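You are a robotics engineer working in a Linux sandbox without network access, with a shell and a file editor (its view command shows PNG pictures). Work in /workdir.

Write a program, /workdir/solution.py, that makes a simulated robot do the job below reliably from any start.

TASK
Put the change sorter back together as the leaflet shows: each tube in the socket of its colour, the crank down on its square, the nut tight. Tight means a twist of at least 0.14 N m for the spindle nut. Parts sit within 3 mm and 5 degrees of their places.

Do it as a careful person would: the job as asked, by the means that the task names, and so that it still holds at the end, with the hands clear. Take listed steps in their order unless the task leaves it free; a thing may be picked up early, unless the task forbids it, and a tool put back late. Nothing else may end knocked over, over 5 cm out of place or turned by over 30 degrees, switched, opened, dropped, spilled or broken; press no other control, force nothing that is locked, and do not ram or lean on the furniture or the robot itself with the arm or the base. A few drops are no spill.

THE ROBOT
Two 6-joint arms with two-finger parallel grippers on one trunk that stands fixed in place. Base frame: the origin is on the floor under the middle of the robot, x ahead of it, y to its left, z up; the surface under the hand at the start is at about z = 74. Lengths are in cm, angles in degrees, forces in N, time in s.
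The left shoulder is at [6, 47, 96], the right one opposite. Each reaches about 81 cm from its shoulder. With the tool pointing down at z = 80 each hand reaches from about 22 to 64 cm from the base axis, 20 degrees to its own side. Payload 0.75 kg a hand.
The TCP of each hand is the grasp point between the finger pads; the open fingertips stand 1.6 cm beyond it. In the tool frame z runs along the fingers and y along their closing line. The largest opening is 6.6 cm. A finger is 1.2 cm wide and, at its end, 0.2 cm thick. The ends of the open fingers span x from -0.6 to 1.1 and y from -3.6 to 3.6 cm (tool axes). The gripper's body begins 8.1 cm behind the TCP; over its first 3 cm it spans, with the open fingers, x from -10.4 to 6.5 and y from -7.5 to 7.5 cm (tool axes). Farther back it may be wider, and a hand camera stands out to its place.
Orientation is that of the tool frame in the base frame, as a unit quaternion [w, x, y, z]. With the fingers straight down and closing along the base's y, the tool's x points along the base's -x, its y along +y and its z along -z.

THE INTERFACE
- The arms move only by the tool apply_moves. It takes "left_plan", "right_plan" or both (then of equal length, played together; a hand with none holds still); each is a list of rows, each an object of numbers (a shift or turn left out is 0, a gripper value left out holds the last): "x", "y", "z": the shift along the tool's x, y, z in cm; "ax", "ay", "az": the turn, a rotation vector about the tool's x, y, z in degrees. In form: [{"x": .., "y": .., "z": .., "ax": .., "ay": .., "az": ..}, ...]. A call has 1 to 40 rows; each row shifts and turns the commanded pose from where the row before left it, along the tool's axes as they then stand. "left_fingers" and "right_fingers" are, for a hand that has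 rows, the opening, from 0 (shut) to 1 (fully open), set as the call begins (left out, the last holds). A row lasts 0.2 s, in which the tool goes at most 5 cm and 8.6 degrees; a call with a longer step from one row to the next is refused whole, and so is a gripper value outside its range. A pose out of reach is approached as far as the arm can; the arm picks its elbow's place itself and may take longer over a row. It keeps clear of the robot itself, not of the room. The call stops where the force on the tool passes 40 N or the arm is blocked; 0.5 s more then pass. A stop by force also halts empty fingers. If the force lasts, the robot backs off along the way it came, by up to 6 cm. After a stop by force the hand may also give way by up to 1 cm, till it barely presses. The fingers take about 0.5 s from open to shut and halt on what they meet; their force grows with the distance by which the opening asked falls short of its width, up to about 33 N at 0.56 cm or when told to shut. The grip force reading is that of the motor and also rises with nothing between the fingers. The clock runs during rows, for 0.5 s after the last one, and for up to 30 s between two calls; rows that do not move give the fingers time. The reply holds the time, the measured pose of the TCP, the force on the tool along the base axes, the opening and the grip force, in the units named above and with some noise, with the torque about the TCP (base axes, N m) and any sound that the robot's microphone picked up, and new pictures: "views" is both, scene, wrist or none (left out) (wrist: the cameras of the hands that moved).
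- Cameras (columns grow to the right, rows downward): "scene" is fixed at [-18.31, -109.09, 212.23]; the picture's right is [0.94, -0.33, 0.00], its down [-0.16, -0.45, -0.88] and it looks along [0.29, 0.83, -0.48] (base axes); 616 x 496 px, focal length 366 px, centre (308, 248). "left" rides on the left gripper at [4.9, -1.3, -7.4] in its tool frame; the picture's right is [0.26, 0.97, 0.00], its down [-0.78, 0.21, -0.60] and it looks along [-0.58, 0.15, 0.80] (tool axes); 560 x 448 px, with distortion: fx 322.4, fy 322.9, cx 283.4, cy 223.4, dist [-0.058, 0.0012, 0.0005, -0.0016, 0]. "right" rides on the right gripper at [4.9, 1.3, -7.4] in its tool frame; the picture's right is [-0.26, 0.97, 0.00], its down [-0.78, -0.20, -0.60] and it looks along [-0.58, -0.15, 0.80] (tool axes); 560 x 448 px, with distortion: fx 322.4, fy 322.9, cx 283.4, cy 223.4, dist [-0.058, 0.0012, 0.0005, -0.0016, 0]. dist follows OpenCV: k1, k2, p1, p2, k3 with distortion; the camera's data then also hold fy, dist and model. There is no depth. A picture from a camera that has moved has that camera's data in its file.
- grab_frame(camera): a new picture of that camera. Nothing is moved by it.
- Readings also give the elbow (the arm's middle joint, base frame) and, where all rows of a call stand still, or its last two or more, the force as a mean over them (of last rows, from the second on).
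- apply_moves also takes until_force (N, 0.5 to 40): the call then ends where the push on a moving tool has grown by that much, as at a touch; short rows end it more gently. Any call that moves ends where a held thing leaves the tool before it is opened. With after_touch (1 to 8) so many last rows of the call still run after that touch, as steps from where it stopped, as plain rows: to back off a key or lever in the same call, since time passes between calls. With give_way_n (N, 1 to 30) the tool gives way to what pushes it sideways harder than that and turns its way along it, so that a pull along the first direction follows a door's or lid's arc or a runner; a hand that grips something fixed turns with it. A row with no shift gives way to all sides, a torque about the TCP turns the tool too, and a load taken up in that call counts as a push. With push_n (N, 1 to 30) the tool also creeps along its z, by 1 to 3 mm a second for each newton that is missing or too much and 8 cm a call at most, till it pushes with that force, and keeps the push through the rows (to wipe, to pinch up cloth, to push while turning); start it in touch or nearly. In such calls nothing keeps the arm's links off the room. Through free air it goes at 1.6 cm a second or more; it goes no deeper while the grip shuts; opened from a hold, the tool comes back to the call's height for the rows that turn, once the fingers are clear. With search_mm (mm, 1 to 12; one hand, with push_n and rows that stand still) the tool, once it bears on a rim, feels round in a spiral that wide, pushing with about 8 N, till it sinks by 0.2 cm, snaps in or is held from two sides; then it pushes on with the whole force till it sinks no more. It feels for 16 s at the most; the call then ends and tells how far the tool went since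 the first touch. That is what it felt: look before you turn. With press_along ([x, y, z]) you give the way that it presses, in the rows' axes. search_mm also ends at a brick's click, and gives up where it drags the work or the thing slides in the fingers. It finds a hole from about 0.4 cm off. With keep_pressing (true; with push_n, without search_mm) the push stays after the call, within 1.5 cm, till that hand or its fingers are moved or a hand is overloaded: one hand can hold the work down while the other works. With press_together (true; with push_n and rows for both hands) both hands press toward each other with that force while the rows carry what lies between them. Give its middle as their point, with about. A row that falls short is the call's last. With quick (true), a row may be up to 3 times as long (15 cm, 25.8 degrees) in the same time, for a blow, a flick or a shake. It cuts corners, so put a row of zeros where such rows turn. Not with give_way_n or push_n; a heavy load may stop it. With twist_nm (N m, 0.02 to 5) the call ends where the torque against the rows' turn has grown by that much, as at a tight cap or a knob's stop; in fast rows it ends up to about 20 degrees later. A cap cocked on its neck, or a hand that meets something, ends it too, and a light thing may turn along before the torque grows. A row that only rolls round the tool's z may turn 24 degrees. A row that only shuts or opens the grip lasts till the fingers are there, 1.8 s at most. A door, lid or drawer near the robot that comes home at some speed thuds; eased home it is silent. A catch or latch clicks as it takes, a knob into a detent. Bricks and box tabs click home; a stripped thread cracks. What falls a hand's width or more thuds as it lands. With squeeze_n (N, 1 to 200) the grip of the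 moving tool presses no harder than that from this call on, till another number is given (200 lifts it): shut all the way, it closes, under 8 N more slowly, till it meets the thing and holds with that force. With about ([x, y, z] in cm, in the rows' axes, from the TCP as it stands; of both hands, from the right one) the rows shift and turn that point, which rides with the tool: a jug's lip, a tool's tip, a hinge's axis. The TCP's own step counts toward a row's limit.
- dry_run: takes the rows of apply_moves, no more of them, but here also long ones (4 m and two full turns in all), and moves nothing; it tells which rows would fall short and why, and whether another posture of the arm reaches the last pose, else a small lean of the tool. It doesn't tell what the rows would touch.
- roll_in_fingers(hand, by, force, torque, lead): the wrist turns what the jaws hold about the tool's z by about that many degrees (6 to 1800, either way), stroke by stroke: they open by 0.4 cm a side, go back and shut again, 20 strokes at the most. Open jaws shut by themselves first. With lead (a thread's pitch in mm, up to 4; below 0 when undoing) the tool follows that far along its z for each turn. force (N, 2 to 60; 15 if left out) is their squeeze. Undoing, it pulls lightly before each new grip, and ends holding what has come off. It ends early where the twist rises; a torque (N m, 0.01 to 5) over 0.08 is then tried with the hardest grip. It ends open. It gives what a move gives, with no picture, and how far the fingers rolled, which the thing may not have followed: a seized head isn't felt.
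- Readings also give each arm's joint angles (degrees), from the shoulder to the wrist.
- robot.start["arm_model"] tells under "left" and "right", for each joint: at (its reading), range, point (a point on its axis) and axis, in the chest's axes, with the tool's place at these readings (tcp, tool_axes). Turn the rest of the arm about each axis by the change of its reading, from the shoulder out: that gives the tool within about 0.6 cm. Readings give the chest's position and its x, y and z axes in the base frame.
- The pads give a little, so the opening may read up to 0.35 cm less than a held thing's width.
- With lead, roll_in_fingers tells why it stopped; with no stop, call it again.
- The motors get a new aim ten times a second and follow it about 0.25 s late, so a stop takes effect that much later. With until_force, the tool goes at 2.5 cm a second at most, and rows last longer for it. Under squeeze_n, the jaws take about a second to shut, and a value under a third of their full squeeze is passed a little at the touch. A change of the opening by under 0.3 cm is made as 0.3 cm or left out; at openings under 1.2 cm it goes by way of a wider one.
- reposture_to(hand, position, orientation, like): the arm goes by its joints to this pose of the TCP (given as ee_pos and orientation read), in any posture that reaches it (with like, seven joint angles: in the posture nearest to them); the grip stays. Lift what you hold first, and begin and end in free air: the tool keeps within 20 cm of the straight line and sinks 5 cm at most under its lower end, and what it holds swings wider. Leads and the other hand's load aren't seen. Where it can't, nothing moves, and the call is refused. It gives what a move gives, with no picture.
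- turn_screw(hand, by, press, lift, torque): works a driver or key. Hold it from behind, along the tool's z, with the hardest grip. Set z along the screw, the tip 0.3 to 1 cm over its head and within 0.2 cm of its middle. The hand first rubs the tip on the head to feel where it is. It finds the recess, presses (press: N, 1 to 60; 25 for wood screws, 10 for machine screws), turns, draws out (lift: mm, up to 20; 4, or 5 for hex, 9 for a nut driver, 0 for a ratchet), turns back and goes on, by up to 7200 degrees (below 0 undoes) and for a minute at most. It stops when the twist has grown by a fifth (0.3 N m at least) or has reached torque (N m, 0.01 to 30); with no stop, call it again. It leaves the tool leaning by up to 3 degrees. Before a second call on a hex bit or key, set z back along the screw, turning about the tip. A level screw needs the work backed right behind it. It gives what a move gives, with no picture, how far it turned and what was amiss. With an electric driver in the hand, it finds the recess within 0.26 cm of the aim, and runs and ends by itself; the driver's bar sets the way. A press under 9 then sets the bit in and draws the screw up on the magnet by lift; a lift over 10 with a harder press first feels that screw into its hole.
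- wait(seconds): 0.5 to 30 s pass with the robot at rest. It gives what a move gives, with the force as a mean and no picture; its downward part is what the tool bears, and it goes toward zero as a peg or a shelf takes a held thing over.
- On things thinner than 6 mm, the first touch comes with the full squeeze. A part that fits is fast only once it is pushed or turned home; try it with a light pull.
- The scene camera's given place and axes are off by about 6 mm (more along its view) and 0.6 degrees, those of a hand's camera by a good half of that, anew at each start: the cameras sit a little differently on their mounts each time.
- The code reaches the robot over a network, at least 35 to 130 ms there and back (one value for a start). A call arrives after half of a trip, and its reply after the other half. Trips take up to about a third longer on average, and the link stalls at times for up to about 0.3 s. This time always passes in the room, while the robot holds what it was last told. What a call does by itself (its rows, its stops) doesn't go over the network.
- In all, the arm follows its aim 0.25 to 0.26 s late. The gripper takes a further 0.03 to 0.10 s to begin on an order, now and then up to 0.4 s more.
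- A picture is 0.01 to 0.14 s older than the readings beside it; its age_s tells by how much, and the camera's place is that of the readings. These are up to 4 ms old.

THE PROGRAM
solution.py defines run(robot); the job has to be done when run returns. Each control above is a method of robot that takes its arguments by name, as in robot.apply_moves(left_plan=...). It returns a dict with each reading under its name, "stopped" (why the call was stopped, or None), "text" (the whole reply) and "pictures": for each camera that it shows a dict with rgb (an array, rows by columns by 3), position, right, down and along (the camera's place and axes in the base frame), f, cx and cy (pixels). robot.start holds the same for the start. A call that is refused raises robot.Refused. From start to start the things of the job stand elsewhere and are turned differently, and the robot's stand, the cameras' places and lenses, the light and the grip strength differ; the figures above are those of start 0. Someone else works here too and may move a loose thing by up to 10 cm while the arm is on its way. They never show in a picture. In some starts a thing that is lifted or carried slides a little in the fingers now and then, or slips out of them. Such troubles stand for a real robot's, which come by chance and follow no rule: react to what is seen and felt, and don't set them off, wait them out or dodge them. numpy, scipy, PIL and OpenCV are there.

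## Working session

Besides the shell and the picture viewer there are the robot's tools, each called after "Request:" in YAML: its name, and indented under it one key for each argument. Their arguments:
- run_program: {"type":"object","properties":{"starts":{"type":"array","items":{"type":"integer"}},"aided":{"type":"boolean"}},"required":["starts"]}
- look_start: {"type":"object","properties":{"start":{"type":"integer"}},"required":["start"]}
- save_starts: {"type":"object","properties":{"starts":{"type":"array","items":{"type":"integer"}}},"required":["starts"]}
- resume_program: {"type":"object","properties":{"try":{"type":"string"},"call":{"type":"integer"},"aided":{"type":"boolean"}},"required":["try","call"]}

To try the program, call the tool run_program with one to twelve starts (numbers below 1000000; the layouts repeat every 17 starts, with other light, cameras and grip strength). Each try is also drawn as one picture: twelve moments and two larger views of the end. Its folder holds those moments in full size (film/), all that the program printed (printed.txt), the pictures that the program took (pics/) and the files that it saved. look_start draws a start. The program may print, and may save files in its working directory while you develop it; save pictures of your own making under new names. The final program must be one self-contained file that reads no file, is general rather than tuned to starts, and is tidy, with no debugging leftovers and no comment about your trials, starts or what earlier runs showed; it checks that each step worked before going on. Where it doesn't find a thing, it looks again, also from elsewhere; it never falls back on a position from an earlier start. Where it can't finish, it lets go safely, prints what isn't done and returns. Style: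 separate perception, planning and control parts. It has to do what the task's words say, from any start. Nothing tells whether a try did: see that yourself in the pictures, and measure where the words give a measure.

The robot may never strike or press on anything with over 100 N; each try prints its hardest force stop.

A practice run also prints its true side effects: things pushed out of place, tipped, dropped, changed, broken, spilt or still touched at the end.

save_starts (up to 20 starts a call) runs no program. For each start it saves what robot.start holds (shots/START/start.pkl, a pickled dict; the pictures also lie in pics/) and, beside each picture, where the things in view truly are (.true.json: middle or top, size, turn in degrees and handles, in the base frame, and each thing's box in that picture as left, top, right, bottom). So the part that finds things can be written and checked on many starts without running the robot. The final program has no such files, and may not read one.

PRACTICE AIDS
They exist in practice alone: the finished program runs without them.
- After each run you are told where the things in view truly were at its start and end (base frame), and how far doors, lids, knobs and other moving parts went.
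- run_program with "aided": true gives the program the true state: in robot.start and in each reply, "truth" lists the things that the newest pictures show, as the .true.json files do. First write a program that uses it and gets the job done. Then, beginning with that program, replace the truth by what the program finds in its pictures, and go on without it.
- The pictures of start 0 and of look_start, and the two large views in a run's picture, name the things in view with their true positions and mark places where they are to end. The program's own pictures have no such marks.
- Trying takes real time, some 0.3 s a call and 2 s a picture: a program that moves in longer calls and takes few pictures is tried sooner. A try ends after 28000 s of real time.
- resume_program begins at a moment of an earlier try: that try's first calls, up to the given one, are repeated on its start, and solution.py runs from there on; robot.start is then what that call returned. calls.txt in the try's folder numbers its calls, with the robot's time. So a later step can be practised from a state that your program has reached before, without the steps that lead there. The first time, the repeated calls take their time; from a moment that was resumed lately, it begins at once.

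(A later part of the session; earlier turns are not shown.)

```bash
cd /workdir; cat src/b_parts.py
```

```text
# =============================================================================
# Models of the parts
# =============================================================================
# Each part's frame has its origin on the underside and z up. On the base, x runs
# along the row of sockets and -y is the front.

ANY, GLASS, TEAL, GREEN, RED, BLUE, ORANGE, YELLOW, CREAM, BLACK, BRASS, WOOD, STEEL = range(13)

FEET, PLATE_TOP, POST_TOP, TOWER_TOP, LUG_TOP = 0.22, 1.97, 9.74, 11.75, 12.44
SOCKET_Y, SOCKET_TOP, SLOT_Y = -5.31, 3.0, -7.905
SPINDLE, SPINDLE_TOP = (0, 1.73), 19.0
PIN_X, PIN_TOP, FOOT_CIRCLE = 8.41, 11.0, 11.0
TUBE_HEIGHT, TUBE_RINGS = 7.48, (2.4, 4.4, 6.4)
STAND_FLOOR, STRIP_LEVEL = 0.4, 7.0
BOWL_FLOOR, HUB_TOP, SQUARE_TOP = 0.43, 4.57, 5.37
KNOB_X, CRANK_PLAY = 5.64, 9.0
# Colour, place of the socket along the row, and radius of each tube.
TUBES = {'quarter tube': (ORANGE, 5.60, 1.455), 'dime tube': (GREEN, -5.60, 1.135),
         'nickel tube': (BLUE, 1.71, 1.30), 'penny tube': (RED, -2.00, 1.19)}
ROUND = 15          # the step of the turns that are tried for a round part
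FALLEN = 55         # the lean beyond which a part does not settle on its foot

# pose: the tool in the part's frame; width: of the part between the pads;
# opening: of the fingers on the way in; cost: how much it is to be avoided;
# hinge: a frame on the part's opposite edge, with x along it and z towards the hand.
Grasp = namedtuple('Grasp', 'pose width opening cost hinge', defaults=[np.eye(4)])
# Pairs of points, facing along the normals, at the first of which a channel of the picture reads higher.
Marks = namedtuple('Marks', 'channel higher lower normals')
TINT, SATURATION, BRIGHTNESS = range(3)
# For a part that has fallen over. grasps: more of them; sides: the turns about x at which it can lie;
# tilts: those from which it settles on its foot.
Righting = namedtuple('Righting', 'grasps sides tilts', defaults=[(), (), (0, 20, -20, 35, -35, 50, -50)])
# symmetry: the turn about z that leaves the part the same; key: a colour to seek it by, and
# where on the part, give or take, its middle lies; patch: how much of it shows, in square cm;
# swivel: how far it may turn about z as the fingers shut on it; marks: what tells its ends apart.
Part = namedtuple('Part', 'shape symmetry key patch grasps swivel marks righting',
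                  defaults=[(), 0, (), Righting()])


def pinches(point, heading, width, opening, depth, cost=0.0, steepest=50):
    """Grasps that close across the heading and lean along it, with the point on the pads."""
    grasps = []
    for way, lean in product((0, 180), range(-steepest, steepest + 1, 5)):
        if abs(lean) > 20 or lean % 10 == 0:
            pose = (shift(*point) @ turn('z', heading + way) @ turn('y', -lean) @ DOWN
                    @ shift(-0.2 * depth, 0, -depth))
            grasps.append(Grasp(pose, width, opening, cost + (lean / 30) ** 2 + 0.3 * (lean < 0)))
    return grasps


def fan(frame, leans, width, opening, depth, cost=2.0):
    """Grasps that close along the y of a frame, at its origin, and lean from its z."""
    pad = DOWN @ shift(-0.2 * depth, 0, -depth)
    return [Grasp(frame @ turn('y', lean) @ turn('z', way) @ pad, width, opening, cost)
            for lean, way in product(leans, (0, 180))]


def base_part():
    pieces = [Box((-9.5, 9.5), (-9.0, 9.0), (FEET, PLATE_TOP), TEAL, 0.49),
              Box((-3.38, 3.38), (-2.6, 8.42), (1.37, TOWER_TOP), TEAL, 0.4),
              Ring(SPINDLE, 0, 0.39, (TOWER_TOP - 0.3, 18.87), STEEL, 0.25)]
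    for colour, x, radius in TUBES.values():
        pieces.append(Ring((x, SOCKET_Y), radius + 0.07, radius + 0.36, (PLATE_TOP, SOCKET_TOP), colour, 0))
    for side in (-1, 1):
        post = (1.67, POST_TOP)
        pieces += [Box((side * 0.91, side * 1.5), (7.24, 8.32), (TOWER_TOP - 0.3, LUG_TOP), TEAL, 0.08),
                   Box((side * 7.73, side * 8.27), (-7.66, -4.21), post, TEAL),
                   Box((side * 7.73, side * 8.27), (-8.79, -8.15), post, TEAL),
                   Box((side * 8.27, side * 9.11), (-8.79, -4.21), post, TEAL),
                   Ring((side * PIN_X, SOCKET_Y + 0.02), 0, 0.305, (POST_TOP - 0.2, 10.87), STEEL, 0.2)]
    return Part(Shape(0.45, *pieces), 360, (TEAL, (0, 0.5, 4.5), 3.5), 380)


def tube_part(colour, radius):
    shape = Shape(0.25, Ring((0, 0), 0, radius, (0, TUBE_HEIGHT), colour, 0.04),
                  Hole((0, 0), radius - 0.2, TUBE_HEIGHT))
    grasps = pinches((0, 0, TUBE_HEIGHT - 0.7), 0, 2 * radius, 2 * radius + 2.2, 0.8, steepest=70)
    grasps += pinches((0, 0, TUBE_HEIGHT - 0.4), 0, 2 * radius, 2 * radius + 2.2, 1.15, 4, 65)
    radial, up = turn('z', np.arange(0, 360, 20))[:, :3, 0], np.array([0, 0, 1])
    marks = [Marks(SATURATION, radius * radial + (TUBE_HEIGHT - level) * up, radius * radial + level * up, radial)
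             for level in TUBE_RINGS]
    marks.append(Marks(BRIGHTNESS, (radius - 0.1) * radial + TUBE_HEIGHT * up, 0.3 * radial + TUBE_HEIGHT * up, up))
    spares = [grasp for level in (1.0, 3.0, 5.0, 6.5) for grasp in
              fan(shift(z=level) @ turn('z', 90), range(30, 181, 15), 2 * radius, 2 * radius + 1.8, 0.8)]
    spares += [grasp for level in (2.5, 5.0) for grasp in
               fan(shift(z=level) @ turn('z', 90), range(45, 136, 15), 2 * radius, 2 * radius + 1.0, 1.4, 7)]
    return Part(shape, ROUND, (colour, (0, 0, TUBE_HEIGHT / 2), 0.8), 14, grasps, 0, marks,
                Righting(spares, (90, -90), (0,)))


def stand_part():
    blocks = [Box((x * 4.71, x * 6.27), (y * 0.275, y * 1.03), (0.25, 2.15), WOOD)
              for x, y in product((-1, 1), repeat=2)]
    plate = Box((-7.5, 7.5), (-2.97, 2.97), (0, 0.35), WOOD)
    return Part(Shape(0.3, plate, *blocks), 180, (WOOD, (0, 0, 0.5), 1.5), 70)


def shield_part():
    shape = Shape(0.25, Box((-8.2, 8.2), (-0.19, 0.19), (6.42, 7.61), BLACK),
                  Box((-8.2, 8.2), (-0.19, 0.19), (0, 6.42), GLASS, 0))
    grasps = [grasp for x in (0, -2, 2, -4, 4, -5.5, 5.5)
              for grasp in pinches((x, 0, STRIP_LEVEL), 0, 0.4, 3.2, 0.5, (x / 4) ** 2, 70)]
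    rim = np.array([(x, 0, 0) for x in range(-7, 8)] + [(x, 0, z) for x in (-8.2, 8.2) for z in range(1, 6)])
    outward = np.where(rim[:, 2:] > 0, np.sign(rim) * [0.7, 0, 0], [0, 0, -0.7])
    marks = [Marks(TINT, rim - outward, rim + outward, np.array([0, side, 0])) for side in (-1, 1)]
    spares = [grasp for x in (0, -2.5, 2.5, -5, 5, -7, 7)
              for grasp in pinches((x, 0, STRIP_LEVEL), 0, 0.4, 2.4, 0.9, 2 + (x / 4) ** 2, 50)]
    for (angle, half), x in product(((180, 3.8), (90, 8.2), (-90, 8.2)), (-3, 0, 3)):
        hinge = shift(z=3.8) @ turn('y', angle) @ shift(z=-half)
        spares += [grasp._replace(pose=hinge @ grasp.pose, hinge=hinge)
                   for grasp in pinches((x, 0, 2 * half - 0.9), 0, 0.4, 2.4, 0.9, 6, 45)]
    return Part(shape, 180, (BLACK, (0, 0, STRIP_LEVEL), 1.5), 14, grasps, 0, marks, Righting(spares))


def rail_part():
    holes = [Hole((x, 0.83), radius - 0.205, 0.47) for _, x, radius in TUBES.values()]
    holes += [Hole((side * PIN_X, 0.83), 0.37, 0.47) for side in (-1, 1)]
    shape = Shape(0.3, Box((-9.1, 9.1), (-2.57, 2.57), (0, 0.47), STEEL),
                  Box((-9.1, 9.1), (-2.57, -2.21), (0.45, 1.6), YELLOW),
                  Box((-9.1, 9.1), (2.29, 2.57), (0.37, 1.29), STEEL), *holes)
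    grasps = [grasp for x in (0, -2.5, 2.5, -5, 5)
              for grasp in pinches((x, -2.39, 1.2), 0, 0.36, 2.2, 1.1, (x / 4) ** 2)]
    spares = []
    for side, height in ((-1, 1.6), (1, 1.29)):
        wall = shift(0, 2.4 * side, height / 2) @ turn('x', -90 * side)
        spares += fan(wall, range(-45, 46, 15), height, height + 2, 0.6)
    return Part(shape, 360, (YELLOW, (0, -2.39, 1.2), 1.5), 14, grasps, righting=Righting(spares, (90, -90)))


def bowl_part():
    spout = [Box((-1.53, 1.53), (-7.44, -7.16), (0.06, 1.34), RED),
             Box((-1.48, 1.48), (-7.39, -5.0), (0, 0.3), RED, 0)]
    spout += [Box((side * 1.26, side * 1.53), (-7.44, -5.0), (0.06, 1.34), RED) for side in (-1, 1)]
    shape = Shape(0.3, Ring((0, 0), 4.915, 5.25, (0.06, 3.8), CREAM, 0.04),
                  Ring((0, 0), 0.476, 5.21, (0, BOWL_FLOOR), CREAM, 0),
                  Box((-0.79, 0.79), (5.0, 6.6), (0, 0.45), CREAM), *spout)
    grasps = [grasp for angle in range(0, 360, 15)
              for grasp in pinches(turn('z', angle)[:3, :3] @ [5.08, 0, 2.8], angle + 90, 0.34, 2.6, 0.6)]
    lip = np.array([(x, -7.3, 1.34) for x in (-1.4, -0.5, 0.5, 1.4)])
    marks = [Marks(SATURATION, lip, lip * [0, 0.5, 0.3], np.array([0, 0, 1])),
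             Marks(SATURATION, lip * [0.8, 0.9, 0], lip * [0.8, 0.6, 0], np.array([0, 0, -1]))]
    spares = fan(shift(0, -6.7, 0.7) @ turn('z', -90), range(90, 181, 10), 3.06, 5.0, 0.6)
    return Part(shape, 360, (CREAM, (0, 0, 2.2), 1.2), 95, grasps, 3, marks, Righting(spares, (180,)))


def disc_part():
    shape = Shape(0.22, Ring((0, 0), 0, 4.6, (0, 0.41), BLACK),
                  Ring((0, 0), 0, 1.52, (0.2, HUB_TOP), BLACK),
                  Box((-0.9, 0.9), (-0.9, 0.9), (HUB_TOP - 0.2, SQUARE_TOP), STEEL),
                  Hole((0, 0), 0.47, SQUARE_TOP))
    grasps = [grasp for heading in range(0, 90, ROUND)
              for grasp in pinches((0, 0, 3.6), heading, 3.05, 5.2, 0.6, steepest=60)]
    spares = [grasp for heading in range(0, 90, ROUND) for grasp in
              fan(turn('z', heading) @ shift(0, 4.0, 0.2) @ turn('x', -90), range(-40, 41, 20), 0.41, 2.6, 0.5)]
    return Part(shape, 90, (BLACK, (0, 0, 0.8), 1.2), 60, grasps, 3, righting=Righting(spares))


def crank_part():
    frame = [box for side in (-1, 1)
             for box in (Box((side * 0.99, side * 1.6), (-1.6, 1.6), (0, 0.78), STEEL),
                         Box((-0.99, 0.99), (side * 0.99, side * 1.6), (0, 0.78), STEEL))]
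    shape = Shape(0.2, Box((1.6, 6.42), (-0.59, 0.59), (0, 0.75), STEEL),
                  Ring((KNOB_X, 0), 0, 0.69, (0.75, 3.12), RED, 0.08),
                  Ring((-3.1, 0), 0, 1.57, (0, 0.79), STEEL), *frame)
    spares = fan(shift(KNOB_X, 0, 2.1) @ turn('z', 90), range(-130, 131, 10), 1.38, 3.2, 1.0)
    for side in (-1, 1):
        spares += fan(shift(0, 1.1 * side, 0.39) @ turn('x', -90 * side), range(-50, 51, 10), 0.78, 2.8, 0.9)
    return Part(shape, 360, (RED, (KNOB_X, 0, 2.0), 0.4), 3, pinches((0, 0, 0.5), 0, 3.2, 5.0, 1.25),
                righting=Righting(spares, (111, -111)))


def nut_part():
    shape = Shape(0.14, Ring((0, 0), 0.45, 1.4, (0.1, 1.3), BRASS))
    grasps = pinches((0, 0, 1.0), 0, 2.8, 4.6, 1.1, steepest=70)
    spares = fan(shift(z=0.7) @ turn('z', 90), range(50, 181, 10), 2.8, 4.6, 1.1)
    return Part(shape, ROUND, (BRASS, (0, 0, 0.9), 0.4), 7, grasps, righting=Righting(spares, (90, -90, 180)))


# Those that a picture shows most surely come first.
PARTS = {'base': base_part(), 'bowl': bowl_part(), 'disc': disc_part(), 'rail': rail_part(),
         **{name: tube_part(colour, radius) for name, (colour, _, radius) in TUBES.items()},
         'stand': stand_part(), 'shield': shield_part(), 'nut': nut_part(), 'crank': crank_part()}
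HUB_SQUARE = Shape(0.1, Box((-0.9, 0.9), (-0.9, 0.9), (HUB_TOP, SQUARE_TOP), STEEL))
POST_GRASPS = {(x, SOCKET_Y, 0): pinches((x, -6.3, POST_TOP - 1.1), 90, 1.38, 3.4, 0.6)
               + [grasp for heading in (30, 60, 120, 150)
                  for grasp in pinches((x, SOCKET_Y, POST_TOP + 0.8), heading, 0.61, 2.6, 1.2, 5)]
               for x in (-PIN_X, PIN_X)}
KNOB_GRASPS = [grasp for heading in range(0, 180, ROUND)
               for grasp in pinches((KNOB_X, 0, 2.4), heading, 1.38, 3.4, 1.1, steepest=60)]

# Where a part may catch on its way down. height: above its place; corners: where on its underside;
# tilt: how far its near side is dipped to find the way in; swing: how far it is turned aside at first;
# lead: how far beyond its place it is set down; draw: how far short of it the hand then aims.
Ledge = namedtuple('Ledge', 'height corners tilt swing lead draw', defaults=[[(0, 0)], 0, 0, 0.17, 0.2])
# host: what takes the part; pose: its place in the host's frame; turns: the turn about z between
# equal places; slide: the last stretch, which it may go by itself; thread: how far down it is screwed from there;
# stance: how the part is tilted in that place; awkwardness: what each of the equal places costs later on.
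Seat = namedtuple('Seat', 'host pose turns ledges slide thread stance awkwardness', defaults=[(), 0, 0, np.eye(4), 0])
DISC_LEVEL = TOWER_TOP + BOWL_FLOOR
THREAD_TOP, THREAD_LENGTH, THREAD_PITCH = 18.57, 0.76, 0.125
SQUARE, SHIELD_ENDS = list(product((-1, 1), repeat=2)), [(-8.2, 0), (8.2, 0)]
STAND_SEAT = Seat('stand', shift(z=STAND_FLOOR), 180, [Ledge(1.75, SHIELD_ENDS, 5)])
# In the leaflet's order.
SEATS = {
    **{name: Seat('base', shift(x, SOCKET_Y, PLATE_TOP), ROUND, [Ledge(SOCKET_TOP - PLATE_TOP, SQUARE, 6)])
       for name, (_, x, _) in TUBES.items()},
    'shield': Seat('base', shift(0, SLOT_Y, PLATE_TOP), 180, [Ledge(POST_TOP - PLATE_TOP, SHIELD_ENDS, 5)], 1.7),
    'rail': Seat('base', shift(0, SOCKET_Y - 0.81, POST_TOP), 360,
                 [Ledge(PIN_TOP - POST_TOP, [(-PIN_X, 0.83), (PIN_X, 0.83)])]),
    'bowl': Seat('base', shift(*SPINDLE, TOWER_TOP), 360,
                 [Ledge(SPINDLE_TOP - TOWER_TOP), Ledge(THREAD_TOP - TOWER_TOP),
                  Ledge(LUG_TOP - TOWER_TOP, [(0, 6)], swing=2)]),
    'disc': Seat('base', shift(*SPINDLE, DISC_LEVEL), ROUND, [Ledge(SPINDLE_TOP - DISC_LEVEL)]),
    'crank': Seat('disc', shift(z=HUB_TOP), 90, [Ledge(SQUARE_TOP - HUB_TOP, SQUARE, -6, 0.9, 0.11, 0.5)]),
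    'nut': Seat('base', shift(*SPINDLE, THREAD_TOP), 5, [Ledge(SPINDLE_TOP - THREAD_TOP)], thread=THREAD_LENGTH),
}
```

```bash
cd /workdir; cat src/e_planning.py
```

```text
# =============================================================================
# Planning
# =============================================================================

APPROACH = 7.0      # how far behind a grasp the hand stops to look
LIFT = 4.0          # how far a part is lifted from where it stood
HOVER = 1.2         # how far above its first touch a part is held to be looked at
OPEN_ROOM = 2.2     # how far from everything a hand stays while it travels
STROKE_WORTH = 800  # the cost of a stroke, times its span

# The spans of distance, and of angle from the vertical, from which to look.
ViewStyle = namedtuple('ViewStyle', 'distances slants may_stay')
SURVEY_VIEW = ViewStyle((38, 46), (0, 30), False)
CLOSE_VIEW = ViewStyle((22, 36), (5, 35), False)
SEARCH_VIEW = ViewStyle((28, 40), (20, 45), False)
SIDE_VIEW = ViewStyle((20, 42), (35, 75), True)
NEAR_VIEW = ViewStyle((15, 21), (25, 50), True)

# offset: how the part's frame is turned, by its symmetry, for the grasp; tip: how far the part is tipped into it;
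# passing: a pose in the air, and the transfer by which the other hand takes the part on from there.
Transfer = namedtuple('Transfer', 'cost hand grasp offset tip seat passing',
                      defaults=[None, None, np.eye(4), 0, None, None])
NO_TRANSFER = Transfer(np.inf)
# transfer: the hand and its grasp on a post; places: the poses that the base takes; blockers: the parts in its way.
Drag = namedtuple('Drag', 'transfer places blockers')


class Obstacles:
    """The table, and the bodies and balls that a hand has to keep clear of.

    table is the level of its top, and front the least x to which it is known to reach.
    """

    def __init__(self, table, bodies, balls=None, front=-np.inf):
        self.table, self.bodies, self.balls, self.front = table, bodies, balls, front

    def clearance(self, centres, radii):
        """Least gap, up to 3 cm, that each set of balls leaves to the obstacles."""
        def gaps_to(centre, radius):
            return np.sqrt(np.abs(squares - points @ (2 * centre) + centre @ centre)) - radii - radius

        points = centres.reshape(-1, 3)
        radii, squares = np.broadcast_to(radii, centres.shape[:-1]).ravel(), np.einsum('ni,ni->n', points, points)
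        gaps = np.minimum(points[:, 2] - self.table + 0.4 - radii, 3.0)
        for shape, pose in self.bodies:
            near = np.flatnonzero(gaps_to(transform(pose, shape.centre[None])[0], shape.radius) < 3)
            local = transform(inverse(pose), points[near])
            inside = (np.maximum(shape.low - local, local - shape.high) < 3 + radii[near, None]).all(1)
            near, local = near[inside], local[inside]
            if len(near):
                gaps[near] = np.minimum(gaps[near], shape.distance(local) - radii[near])
        if self.balls is not None:
            for centre, radius in zip(*self.balls):
                gaps = np.minimum(gaps, gaps_to(centre, radius) - 3.0)
        return gaps.reshape(centres.shape[:-1]).min(-1)

    def hides(self, points, eye):
        """Which of the points something hides from the eye."""
        rays = unit(eye - points)
        hidden = np.zeros(len(points), bool)
        for shape, pose in self.bodies:
            local = transform(inverse(pose), np.vstack([points + 0.5 * rays, eye]))
            hidden |= shape.hides(local[:-1], local[-1])
        if self.balls is not None:
            offsets = self.balls[0][:, None] - points
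            along = np.clip((offsets * rays).sum(2), 0, np.linalg.norm(eye - points, axis=1))
            misses = np.linalg.norm(offsets - along[..., None] * rays, axis=2)
            hidden |= (misses < self.balls[1][:, None] + 0.4).any(0)
        return hidden

    def arm_clearance(self, linkage, joints, carried):
        """Least gap that an arm leaves in each of the postures, with the balls that its tool carries."""
        postures = joints.reshape(-1, 6)
        batches = np.array_split(postures, len(postures) * len(carried) // 40000 + 1)
        gaps = [self.clearance(*linkage.balls(batch, carried)) for batch in batches]
        return np.concatenate(gaps).reshape(joints.shape[:-1])


def equivalents(pose, period):
    """The pose turned about its z by each multiple of the period."""
    return pose @ turn('z', np.arange(0, 360, period))


def station_costs(linkage, grasps, poses, rise, obstacles=None, letting_go=False, leeway=0.0):
    """Cost of each grasp (rows) on a part at each pose (columns), with the way to and from it.

    It is high near the ends of the arm's reach and near obstacles, and infinite beyond the leeway.
    """
    if len(grasps) > 1 and len(grasps) * len(poses) > 3000:
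        halves = grasps[:len(grasps) // 2], grasps[len(grasps) // 2:]
        return np.vstack([station_costs(linkage, half, poses, rise, obstacles, letting_go, leeway) for half in halves])
    tools = poses[None] @ np.array([grasp.pose for grasp in grasps])[:, None]
    joints = linkage.solve(np.array([tools, tools @ shift(z=-2.5), tools @ shift(z=-APPROACH), shift(z=rise) @ tools]))
    margin = np.minimum(joint_margin(joints) + 10 * leeway, 2 * (spare_reach(joints) + leeway))
    costs = np.where(margin > 0.3, 12 / (np.maximum(margin, 0) + 1) + (joints[..., 3] / 90) ** 2, np.inf).max(0)
    if obstacles is not None:
        openings = np.array([release_opening(grasp.width) if letting_go else grasp.opening for grasp in grasps])
        for opening in np.unique(openings):
            chosen = np.isfinite(costs) & (openings == opening)[:, None]
            room = obstacles.arm_clearance(linkage, joints[:, chosen], hand_balls(opening)).min(0)
            costs[chosen] += np.where(room + leeway > 0.02, 4 * np.maximum(1 - room / 0.8, 0) ** 2, np.inf)
    return costs


def release_opening(width):
    return max(width + 0.6, 1.3)


def rise_over(seat):
    """How far above its place a part is held to be looked at."""
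    return max([ledge.height for ledge in seat.ledges], default=0) + HOVER


def seat_costs(linkage, grasps, host, seat, obstacles=None, leeway=0.0):
    """Cost of each grasp (rows) at each of a seat's equal places (columns).

    Also the span of the clockwise stroke that is best made from there, which is none without a thread.
    """
    lowest = seat.slide - seat.thread
    targets = equivalents(host @ seat.pose @ shift(z=lowest), seat.turns) @ seat.stance
    costs = station_costs(linkage, grasps, targets, rise_over(seat) - lowest, obstacles, True, leeway)
    if not seat.thread:
        return costs + seat.awkwardness, np.zeros_like(costs)
    spans = np.arange(0, 181, seat.turns)
    worst = np.maximum.accumulate([np.roll(costs, span // seat.turns, 1) for span in spans])[spans >= 40]
    totals = STROKE_WORTH / spans[spans >= 40, None, None] + 2 * worst
    return totals.min(0), spans[spans >= 40][totals.argmin(0)]


def looking_ahead(linkages, host, seat, next_part, next_seat):
    """The seat, with the cost of each of its equal places for the part that goes onto this one."""
    costs = np.array([min(seat_costs(linkage, next_part.grasps, place, next_seat)[0].min() for linkage in linkages)
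                      for place in equivalents(host @ seat.pose, seat.turns)]).clip(0, 20)
    return seat._replace(awkwardness=costs - costs.min())


def cheapest(transfers):
    return min([NO_TRANSFER, *transfers], key=lambda transfer: transfer.cost)


def tipping(grasp, tips):
    """How a part turns between the pads of a grasp as it is tipped by this angle, or by each of these."""
    level = (inverse(grasp.hinge) @ grasp.pose @ shift(z=0.6))[2, 3]
    return grasp.hinge @ about((0, 0, level), turn('x', tips)) @ inverse(grasp.hinge)


def shunning(part, failures):
    """The part, with a higher cost for each grasp that is like more than one of these."""
    def weighed(grasp):
        likes = sum(np.less(gap(grasp.pose, failure.pose), (3, 25)).all() for failure in failures)
        return grasp._replace(cost=grasp.cost + 2 * max(likes - 1, 0))

    righting = part.righting._replace(grasps=list(map(weighed, part.righting.grasps)))
    return part._replace(grasps=list(map(weighed, part.grasps)), righting=righting)


def plan_picks(linkage, part, pose, obstacles, tips=(0,)):
    """The ways, best first, in which a hand can pick a part up, tipping it by one of the tips."""
    offsets, picks = equivalents(np.eye(4), part.symmetry), []
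    tipped = [grasp._replace(pose=turned @ grasp.pose) for grasp in part.grasps for turned in tipping(grasp, tips)]
    costs = station_costs(linkage, tipped, pose @ offsets, LIFT, obstacles).reshape(-1, len(tips), len(offsets))
    for grasp, table in zip(part.grasps, costs + np.abs(tips)[:, None] / 2):
        i, j = np.unravel_index(table.argmin(), table.shape)
        if abs(tips[i]) > 36:       # so that the upper finger still gets behind the part's edge
            grasp = grasp._replace(opening=min(grasp.opening, 2.5))
        if np.isfinite(table[i, j]):
            picks.append(Transfer(table[i, j] / 2 + grasp.cost, linkage.hand, grasp, offsets[j], tips[i]))
    return sorted(picks, key=lambda pick: pick.cost)


def plan_transfer(linkages, part, pose, host, seat, obstacles, tips=(0,)):
    """The best hand and grasp to take a part from its pose to a seat."""
    transfers = []
    for linkage in linkages:
        picks = plan_picks(linkage, part, pose, obstacles, tips)
        if picks:
            costs = seat_costs(linkage, [pick.grasp for pick in picks], host, seat, obstacles)[0].min(1)
            transfers += [pick._replace(cost=pick.cost + cost, seat=seat) for pick, cost in zip(picks, costs)]
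    return cheapest(transfers)


def hand_gaps(first, second):
    """The gap that two hands leave between them, for each first (rows) and each second grasp (columns)."""
    balls = hand_balls(3.0, coarse=True)
    these, those = (transform(np.array([grasp.pose for grasp in grasps]), balls[:, :3]) for grasps in (first, second))
    return np.array([(np.linalg.norm(those[:, :, None] - centres, axis=3) - balls[:, 3:] - balls[:, 3]).min((1, 2))
                     for centres in these])


def plan_meeting(giver, picks, taker, part, host, seat, obstacles, worst=np.inf):
    """The best of a giver's picks after which it can pass the part to the taker.

    worst is the most that the taker's grasp costs at the seat, even if it is no good there.
    """
    meetings = np.concatenate([equivalents(shift(x, y, obstacles.table + 17 + abs(tilt) / 18), ROUND) @ turn('y', tilt)
                               for x, y, tilt in product((24, 30), (-8, 0, 8), (0, 90, -90))])
    ends = seat_costs(taker, part.grasps, host, seat, obstacles)[0].min(1).clip(0, worst)
    ends += [grasp.cost for grasp in part.grasps]
    gives, takes = [pick.grasp for pick in picks], [grasp for grasp, end in zip(part.grasps, ends) if end < np.inf]
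    if not (gives and takes):
        return NO_TRANSFER
    giving = station_costs(giver, gives, meetings, 0) + [[pick.cost] for pick in picks] + lean_of(meetings) / 15
    taking = station_costs(taker, takes, meetings, LIFT) + ends[ends < np.inf, None]
    pairs, choices = np.argwhere(hand_gaps(gives, takes) > 3.0), []
    for k in range(len(meetings)):
        totals = giving[pairs[:, 0], k] + taking[pairs[:, 1], k]
        usable = np.flatnonzero(totals < np.inf)
        choices += [(totals[pair], *pairs[pair], k) for pair in usable[np.argsort(totals[usable])[:60]]]
    for cost, i, j, k in sorted(choices)[:600]:
        held = giver.solve(meetings[k] @ gives[i].pose)
        beside = Obstacles(obstacles.table, obstacles.bodies, giver.balls(held, hand_balls(0, coarse=True)))
        coming = taker.solve(meetings[k] @ takes[j].pose @ shift(z=-APPROACH))
        if (beside.arm_clearance(taker, coming, hand_balls(takes[j].opening)) > OPEN_ROOM + 0.4
                and obstacles.clearance(transform(meetings[k], part.shape.samples), 0) > OPEN_ROOM + 0.6):
            second = Transfer(0, taker.hand, takes[j], seat=seat)
            return picks[i]._replace(cost=cost, seat=seat, passing=(meetings[k], second))
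    return NO_TRANSFER


def plan_passing(linkages, part, pose, host, seat, obstacles, tips=(0,)):
    """A transfer in which one hand picks a part up and passes it to the other."""
    return cheapest(plan_meeting(giver, plan_picks(giver, part, pose, obstacles, tips), taker, part, host, seat,
                                 obstacles) for giver, taker in permutations(linkages))


def free_spots(part, obstacles, random):
    """Poses on the table, in its frame and in no order, where a part can stand with room all round."""
    spots = np.array([(x, y, 0) for x in np.arange(max(obstacles.front + 3, 27), 58, 2) for y in range(-42, 43, 2)])
    extent = np.linalg.norm(part.shape.samples[:, :2], axis=1).max()
    room = Obstacles(0, obstacles.bodies).clearance((spots + [0, 0, obstacles.table + 1])[:, None], extent)
    return shift(*random.permutation(spots[room > np.interp(extent, [3, 7], [2.9, 1.2])]).T)


def plan_relay(linkages, part, pose, host, seat, obstacles, random):
    """A transfer to a spot on the table from which a second one reaches the seat."""
    table, spots = shift(z=obstacles.table), free_spots(part, obstacles, random)
    between_arms = sorted(spots[35:], key=lambda spot: spot[0, 3] + 1.2 * abs(spot[1, 3]))[:70:2]
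    spots = equivalents(np.reshape([*spots[:35], *between_arms], (-1, 1, 4, 4)), ROUND)
    legs = np.full((2, spots.shape[0] * spots.shape[1]), np.inf)
    for linkage in linkages:
        ends = (station_costs(linkage, part.grasps, equivalents(pose, part.symmetry), LIFT, obstacles),
                seat_costs(linkage, part.grasps, host, seat, obstacles)[0])
        for leg, end in zip(legs, ends):
            costs = end.min(1) + [grasp.cost for grasp in part.grasps]
            chosen = [i for i in np.argsort(costs)[:40] if np.isfinite(costs[i])]
            if chosen:
                middle = station_costs(linkage, [part.grasps[i] for i in chosen], table @ np.concatenate(spots), LIFT)
                np.minimum(leg, (middle + costs[chosen, None]).min(0), out=leg)
    totals = legs.reshape(2, len(spots), -1, part.symmetry // ROUND).min(2).sum(0)
    best = NO_TRANSFER
    for i in np.argsort(totals.min(1))[:12]:
        spot = spots[i, totals[i].argmin()]
        first = plan_transfer(linkages, part, pose, table, Seat('table', spot, part.symmetry), obstacles)
        cost = max(first.cost, plan_transfer(linkages, part, table @ spot, host, seat, obstacles).cost)
        if cost < best.cost:
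            best = first._replace(cost=cost)
    return best


def table_seats(part, tilts, obstacles, random, count, attitude=np.eye(4)):
    """Seats at so many free spots of the table, turned every way, for a part at each of the tilts."""
    spots = equivalents(free_spots(part, obstacles, random)[:count, None], 30).reshape(-1, 4, 4)
    stances = part.shape.resting(tilts, attitude)
    return [Seat('table', spot, 360, stance=stance) for stance, spot in product(stances, spots)]


def plan_set_down(linkage, grasp, seats, obstacles):
    """The best of these seats on the table for a part that is held by this grasp."""
    if not seats:
        return NO_TRANSFER
    places = shift(z=obstacles.table) @ np.array([seat.pose @ seat.stance for seat in seats])
    costs = station_costs(linkage, [grasp], places, LIFT, obstacles, True)[0] + lean_of(places) / 15
    return Transfer(costs.min(), linkage.hand, grasp, seat=seats[costs.argmin()])


def plan_righting(linkages, part, pose, obstacles, random):
    """A transfer that sets a fallen part on its foot or, failing that, lays it so that the next one can."""
    def laying(pose, seats):
        transfers = []
        for linkage in linkages:
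            for pick in plan_picks(linkage, part, pose, obstacles)[:24]:
                end = plan_set_down(linkage, pick.grasp, seats, obstacles)
                transfers.append(pick._replace(cost=pick.cost + end.cost, seat=end.seat))
        return cheapest(transfers)

    footings = table_seats(part, part.righting.tilts, obstacles, random, 8)
    best = laying(pose, footings)
    sides = table_seats(part, part.righting.sides, obstacles, random, 20) if best.cost > 15 else []
    for _ in range(8 if sides else 0):
        turning = laying(pose, [sides[i] for i in random.permutation(len(sides))[:12]])
        if turning.hand:
            then = laying(shift(z=obstacles.table) @ turning.seat.pose @ turning.seat.stance, footings)
            best = cheapest([best, turning._replace(cost=turning.cost + then.cost)])
    return best


def plan_order(linkages, pose):
    """The tubes in the order in which they are best set into a base at this pose: the most hemmed in first."""
    def strain(name):
        bodies = [(PARTS[other].shape, pose @ SEATS[other].pose) for other in waiting if other != name]
        grasps, obstacles = PARTS[name].grasps, Obstacles(pose[2, 3], [*bodies, (PARTS['base'].shape, pose)])
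        costs = [seat_costs(linkage, grasps, pose, SEATS[name], obstacles)[0].min(1) for linkage in linkages]
        return max(np.add(costs, [grasp.cost for grasp in grasps]).min(), 6)

    waiting, order = list(TUBES), []
    while waiting:
        order.insert(0, min(reversed(waiting), key=strain))
        waiting.remove(order[0])
    return order


def ease_of_seats(pose):
    """How easily the arms reach the seats of a base at this pose: below 0 if it is too far off or faces away."""
    facing = abs(wrap(yaw_of(pose) - 90)) - np.interp(pose[0, 3], [30, 42, 50, 58], [-60, 0, 48, 72])
    return min(facing / 15, (58.5 - pose[0, 3]) / 4)


def ease_of_rider(linkages, part, pose, obstacles):
    """The same measure for a part that lies on the base, with its pose and the obstacles in the base's frame."""
    grasps = []
    for grasp in (*part.grasps, *part.righting.grasps):
        tools, balls = equivalents(pose, part.symmetry) @ grasp.pose, hand_balls(grasp.opening)
        room = obstacles.clearance(transform(tools, balls[:, :3]), balls[:, 3])
        grasps += [grasp._replace(pose=tool) for tool in tools[room > 0.12]]

    def ease(base):
        costs = [station_costs(linkage, grasps, base[None], LIFT).min() for linkage in linkages if grasps]
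        return min(ease_of_seats(base) + 0.5, 2 - min(costs, default=np.inf) / 4)

    return ease


def dragged(pose, post, step, ease):
    """The poses of the base as a post is drawn along by such steps, until the ease reaches 1; or None."""
    places = [pose]
    while ease(places[-1]) < 1:
        if len(places) > 24:
            return None
        lever = places[-1][:3, :3] @ post
        angle = np.degrees(np.cross(lever, step)[2] / (FOOT_CIRCLE ** 2 + lever @ lever))
        places.append(shift(*step) @ about(places[-1][:3, 3] + lever, turn('z', angle)) @ places[-1])
    return np.array(places)


def plan_drag(linkages, pose, ease, load, loose, obstacles):
    """The best way to draw the base within reach by a post.

    load holds the bodies that go along, in the base's frame, and loose, by name, those that could make way.
    """
    def is_in_way(body):
        gaps = Obstacles(0, [body]).clearance(transform(places, rim), 0)
        return gaps.min() < min(gaps[0], 1.5) - 0.3

    rim = PARTS['base'].shape.samples[PARTS['base'].shape.samples[:, 2] < POST_TOP]
    drags = [Drag(NO_TRANSFER, None, [])]
    for (post, grasps), heading in product(POST_GRASPS.items(), range(90, 271, 15)):
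        places = dragged(pose, post, turn('z', heading)[:3, 0], ease)
        if places is None or any(map(is_in_way, obstacles.bodies)):
            continue
        blockers = [name for name, body in loose.items() if is_in_way(body)]
        staying = [*obstacles.bodies, *(body for name, body in loose.items() if name not in blockers)]
        for linkage in linkages:
            costs = np.array([grasp.cost + len(places) / 2 + 12 * len(blockers) for grasp in grasps])
            for place in places[[0, len(places) // 2, -1]]:
                around = Obstacles(obstacles.table, [*staying, *((shape, place @ local) for shape, local in load)])
                costs += station_costs(linkage, grasps, place[None], 0, around)[:, 0] / 3
            drags.append(Drag(Transfer(costs.min(), linkage.hand, grasps[costs.argmin()]), places, blockers))
    return min(drags, key=lambda drag: drag.transfer.cost)


def plan_route(linkage, start, goal, carried, obstacles):
    """Way points in joint angles that lead clear of the obstacles to the goal, or None."""
    def room(first, second):
        return obstacles.arm_clearance(linkage, linkage.line(first, second, 1.5, 5.0), carried).min()

    def exits(joints, *steps):
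        """Postures in the open that are reached from this one by such steps up, inward and back along the tool."""
        tool, here = linkage.tool(joints), obstacles.arm_clearance(linkage, joints, carried)
        inward = unit(SHOULDER[linkage.hand][:2] - tool[:2, 3])
        options = linkage.solve(np.array([shift(*(back * inward), up) @ tool @ shift(z=-draw)
                                          for up, back, draw in product(*steps)]))
        options[0] = joints
        options = options[joint_margin(options) > min(joint_margin(joints) - 0.1, 1)]
        options = options[obstacles.arm_clearance(linkage, options, carried) > OPEN_ROOM + 0.2]
        return [option for option in options if room(joints, option) > min(here - 0.35, 1.5)]

    def gateways(joints):
        return (exits(joints, (0, 3, 7, 12, 18, 26), (0, 7, 16), (0, 6))
                or exits(joints, range(0, 13, 2), np.arange(0, 8, 1.5), range(0, 9, 2))[:10])

    def effort(route):
        """How far the joints go, and how far the tool gets above the table and towards its edge."""
        stops = np.array([start, *route, goal])
        x, _, z = linkage.tool(np.linspace(stops[:-1], stops[1:], 4))[..., :3, 3].T
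        return (np.linalg.norm(np.diff(stops, axis=0)[:, :5], axis=1).sum()
                + 2 * z.mean() + 15 * np.maximum(obstacles.front + 7 - x, 0).mean())

    routes = sorted(map(list, product(gateways(start), gateways(goal))), key=effort)
    routes = routes[:20] + routes[20::5] + [[out, resting_joints(linkage), into] for out, into in routes[::11]]
    for route in routes:
        if all(room(first, second) > OPEN_ROOM for first, second in zip(route, route[1:])):
            return route + [goal]
    return None


def resting_joints(linkage):
    return linkage.solve(shift(24, 48 * SIDE[linkage.hand], 108) @ DOWN)


def plan_view(linkage, joints, lens, held, points, weights, style, obstacles, random, across=None):
    """Joint angles, best first, at which the hand's camera sees the most of the points past what is held.

    held has points of that, in the tool's axes. With across, the place of another camera,
    views that cross its line of sight are preferred.
    """
    def worth(cameras):
        """What each point (columns) is worth in the picture of each camera (rows), if nothing hides it."""
        sights = cameras[:, None, :3, 3] - points
        ranges = np.linalg.norm(sights, axis=2)
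        slants = np.degrees(np.arccos(sights[..., 2] / ranges))
        return (weights * lens.sees(transform(inverse(cameras), points), cover, 15)
                * np.minimum(style.distances[0] / ranges, 1) * (slants < style.slants[1] + 18))

    count, middle = 5000, np.average(points, 0, weights)
    aims = points[random.choice(len(points), count, p=weights / weights.sum())]
    aims += random.uniform(0, 1, (count, 1)) * (middle - aims)
    cameras = (shift(*aims.T) @ turn('z', random.uniform(0, 360, count))
               @ turn('y', 180 - random.uniform(*style.slants, count))
               @ turn('z', random.uniform(0, 360, count))
               @ shift(z=-random.uniform(*style.distances, count))
               @ turn('x', random.uniform(-18, 4, count)))
    mount = CAMERA_MOUNT[linkage.hand]
    angles = linkage.solve(cameras @ inverse(mount))
    usable = (joint_margin(angles) > 8) & (cameras[:, 0, 3] > 22) & (np.abs(cameras[:, 1, 3]) < 58)
    usable[usable] = obstacles.arm_clearance(linkage, angles[usable], hand_balls(FULL_OPENING)) > 2.9
    angles = angles[usable]
    if style.may_stay and obstacles.arm_clearance(linkage, joints, hand_balls(FULL_OPENING)) > 2.0:
        angles = np.vstack([angles, joints])
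    cameras = linkage.tool(angles) @ mount

    cover = lens.cover([(inverse(mount), FULL_OPENING)], 12, held=transform(inverse(mount), held))
    totals = np.concatenate([worth(batch).sum(1) for batch in np.array_split(cameras, 10)])
    travel = np.abs(angles - joints).max(1, initial=0)
    ease = np.where(travel > 0, 1 - travel / 500, 1.2)
    if across is not None:
        crossing = np.cross(unit(cameras[:, :3, 3] - middle), unit(across - middle))
        ease *= 0.3 + np.linalg.norm(crossing, axis=1)
    scores = {i: ease[i] * (worth(cameras[i, None]) * ~obstacles.hides(points, cameras[i, :3, 3])).sum()
              for i in np.argsort(-totals * ease)[:60]}
    return [angles[i] for i in sorted(scores, key=scores.get, reverse=True)[:6]]
```

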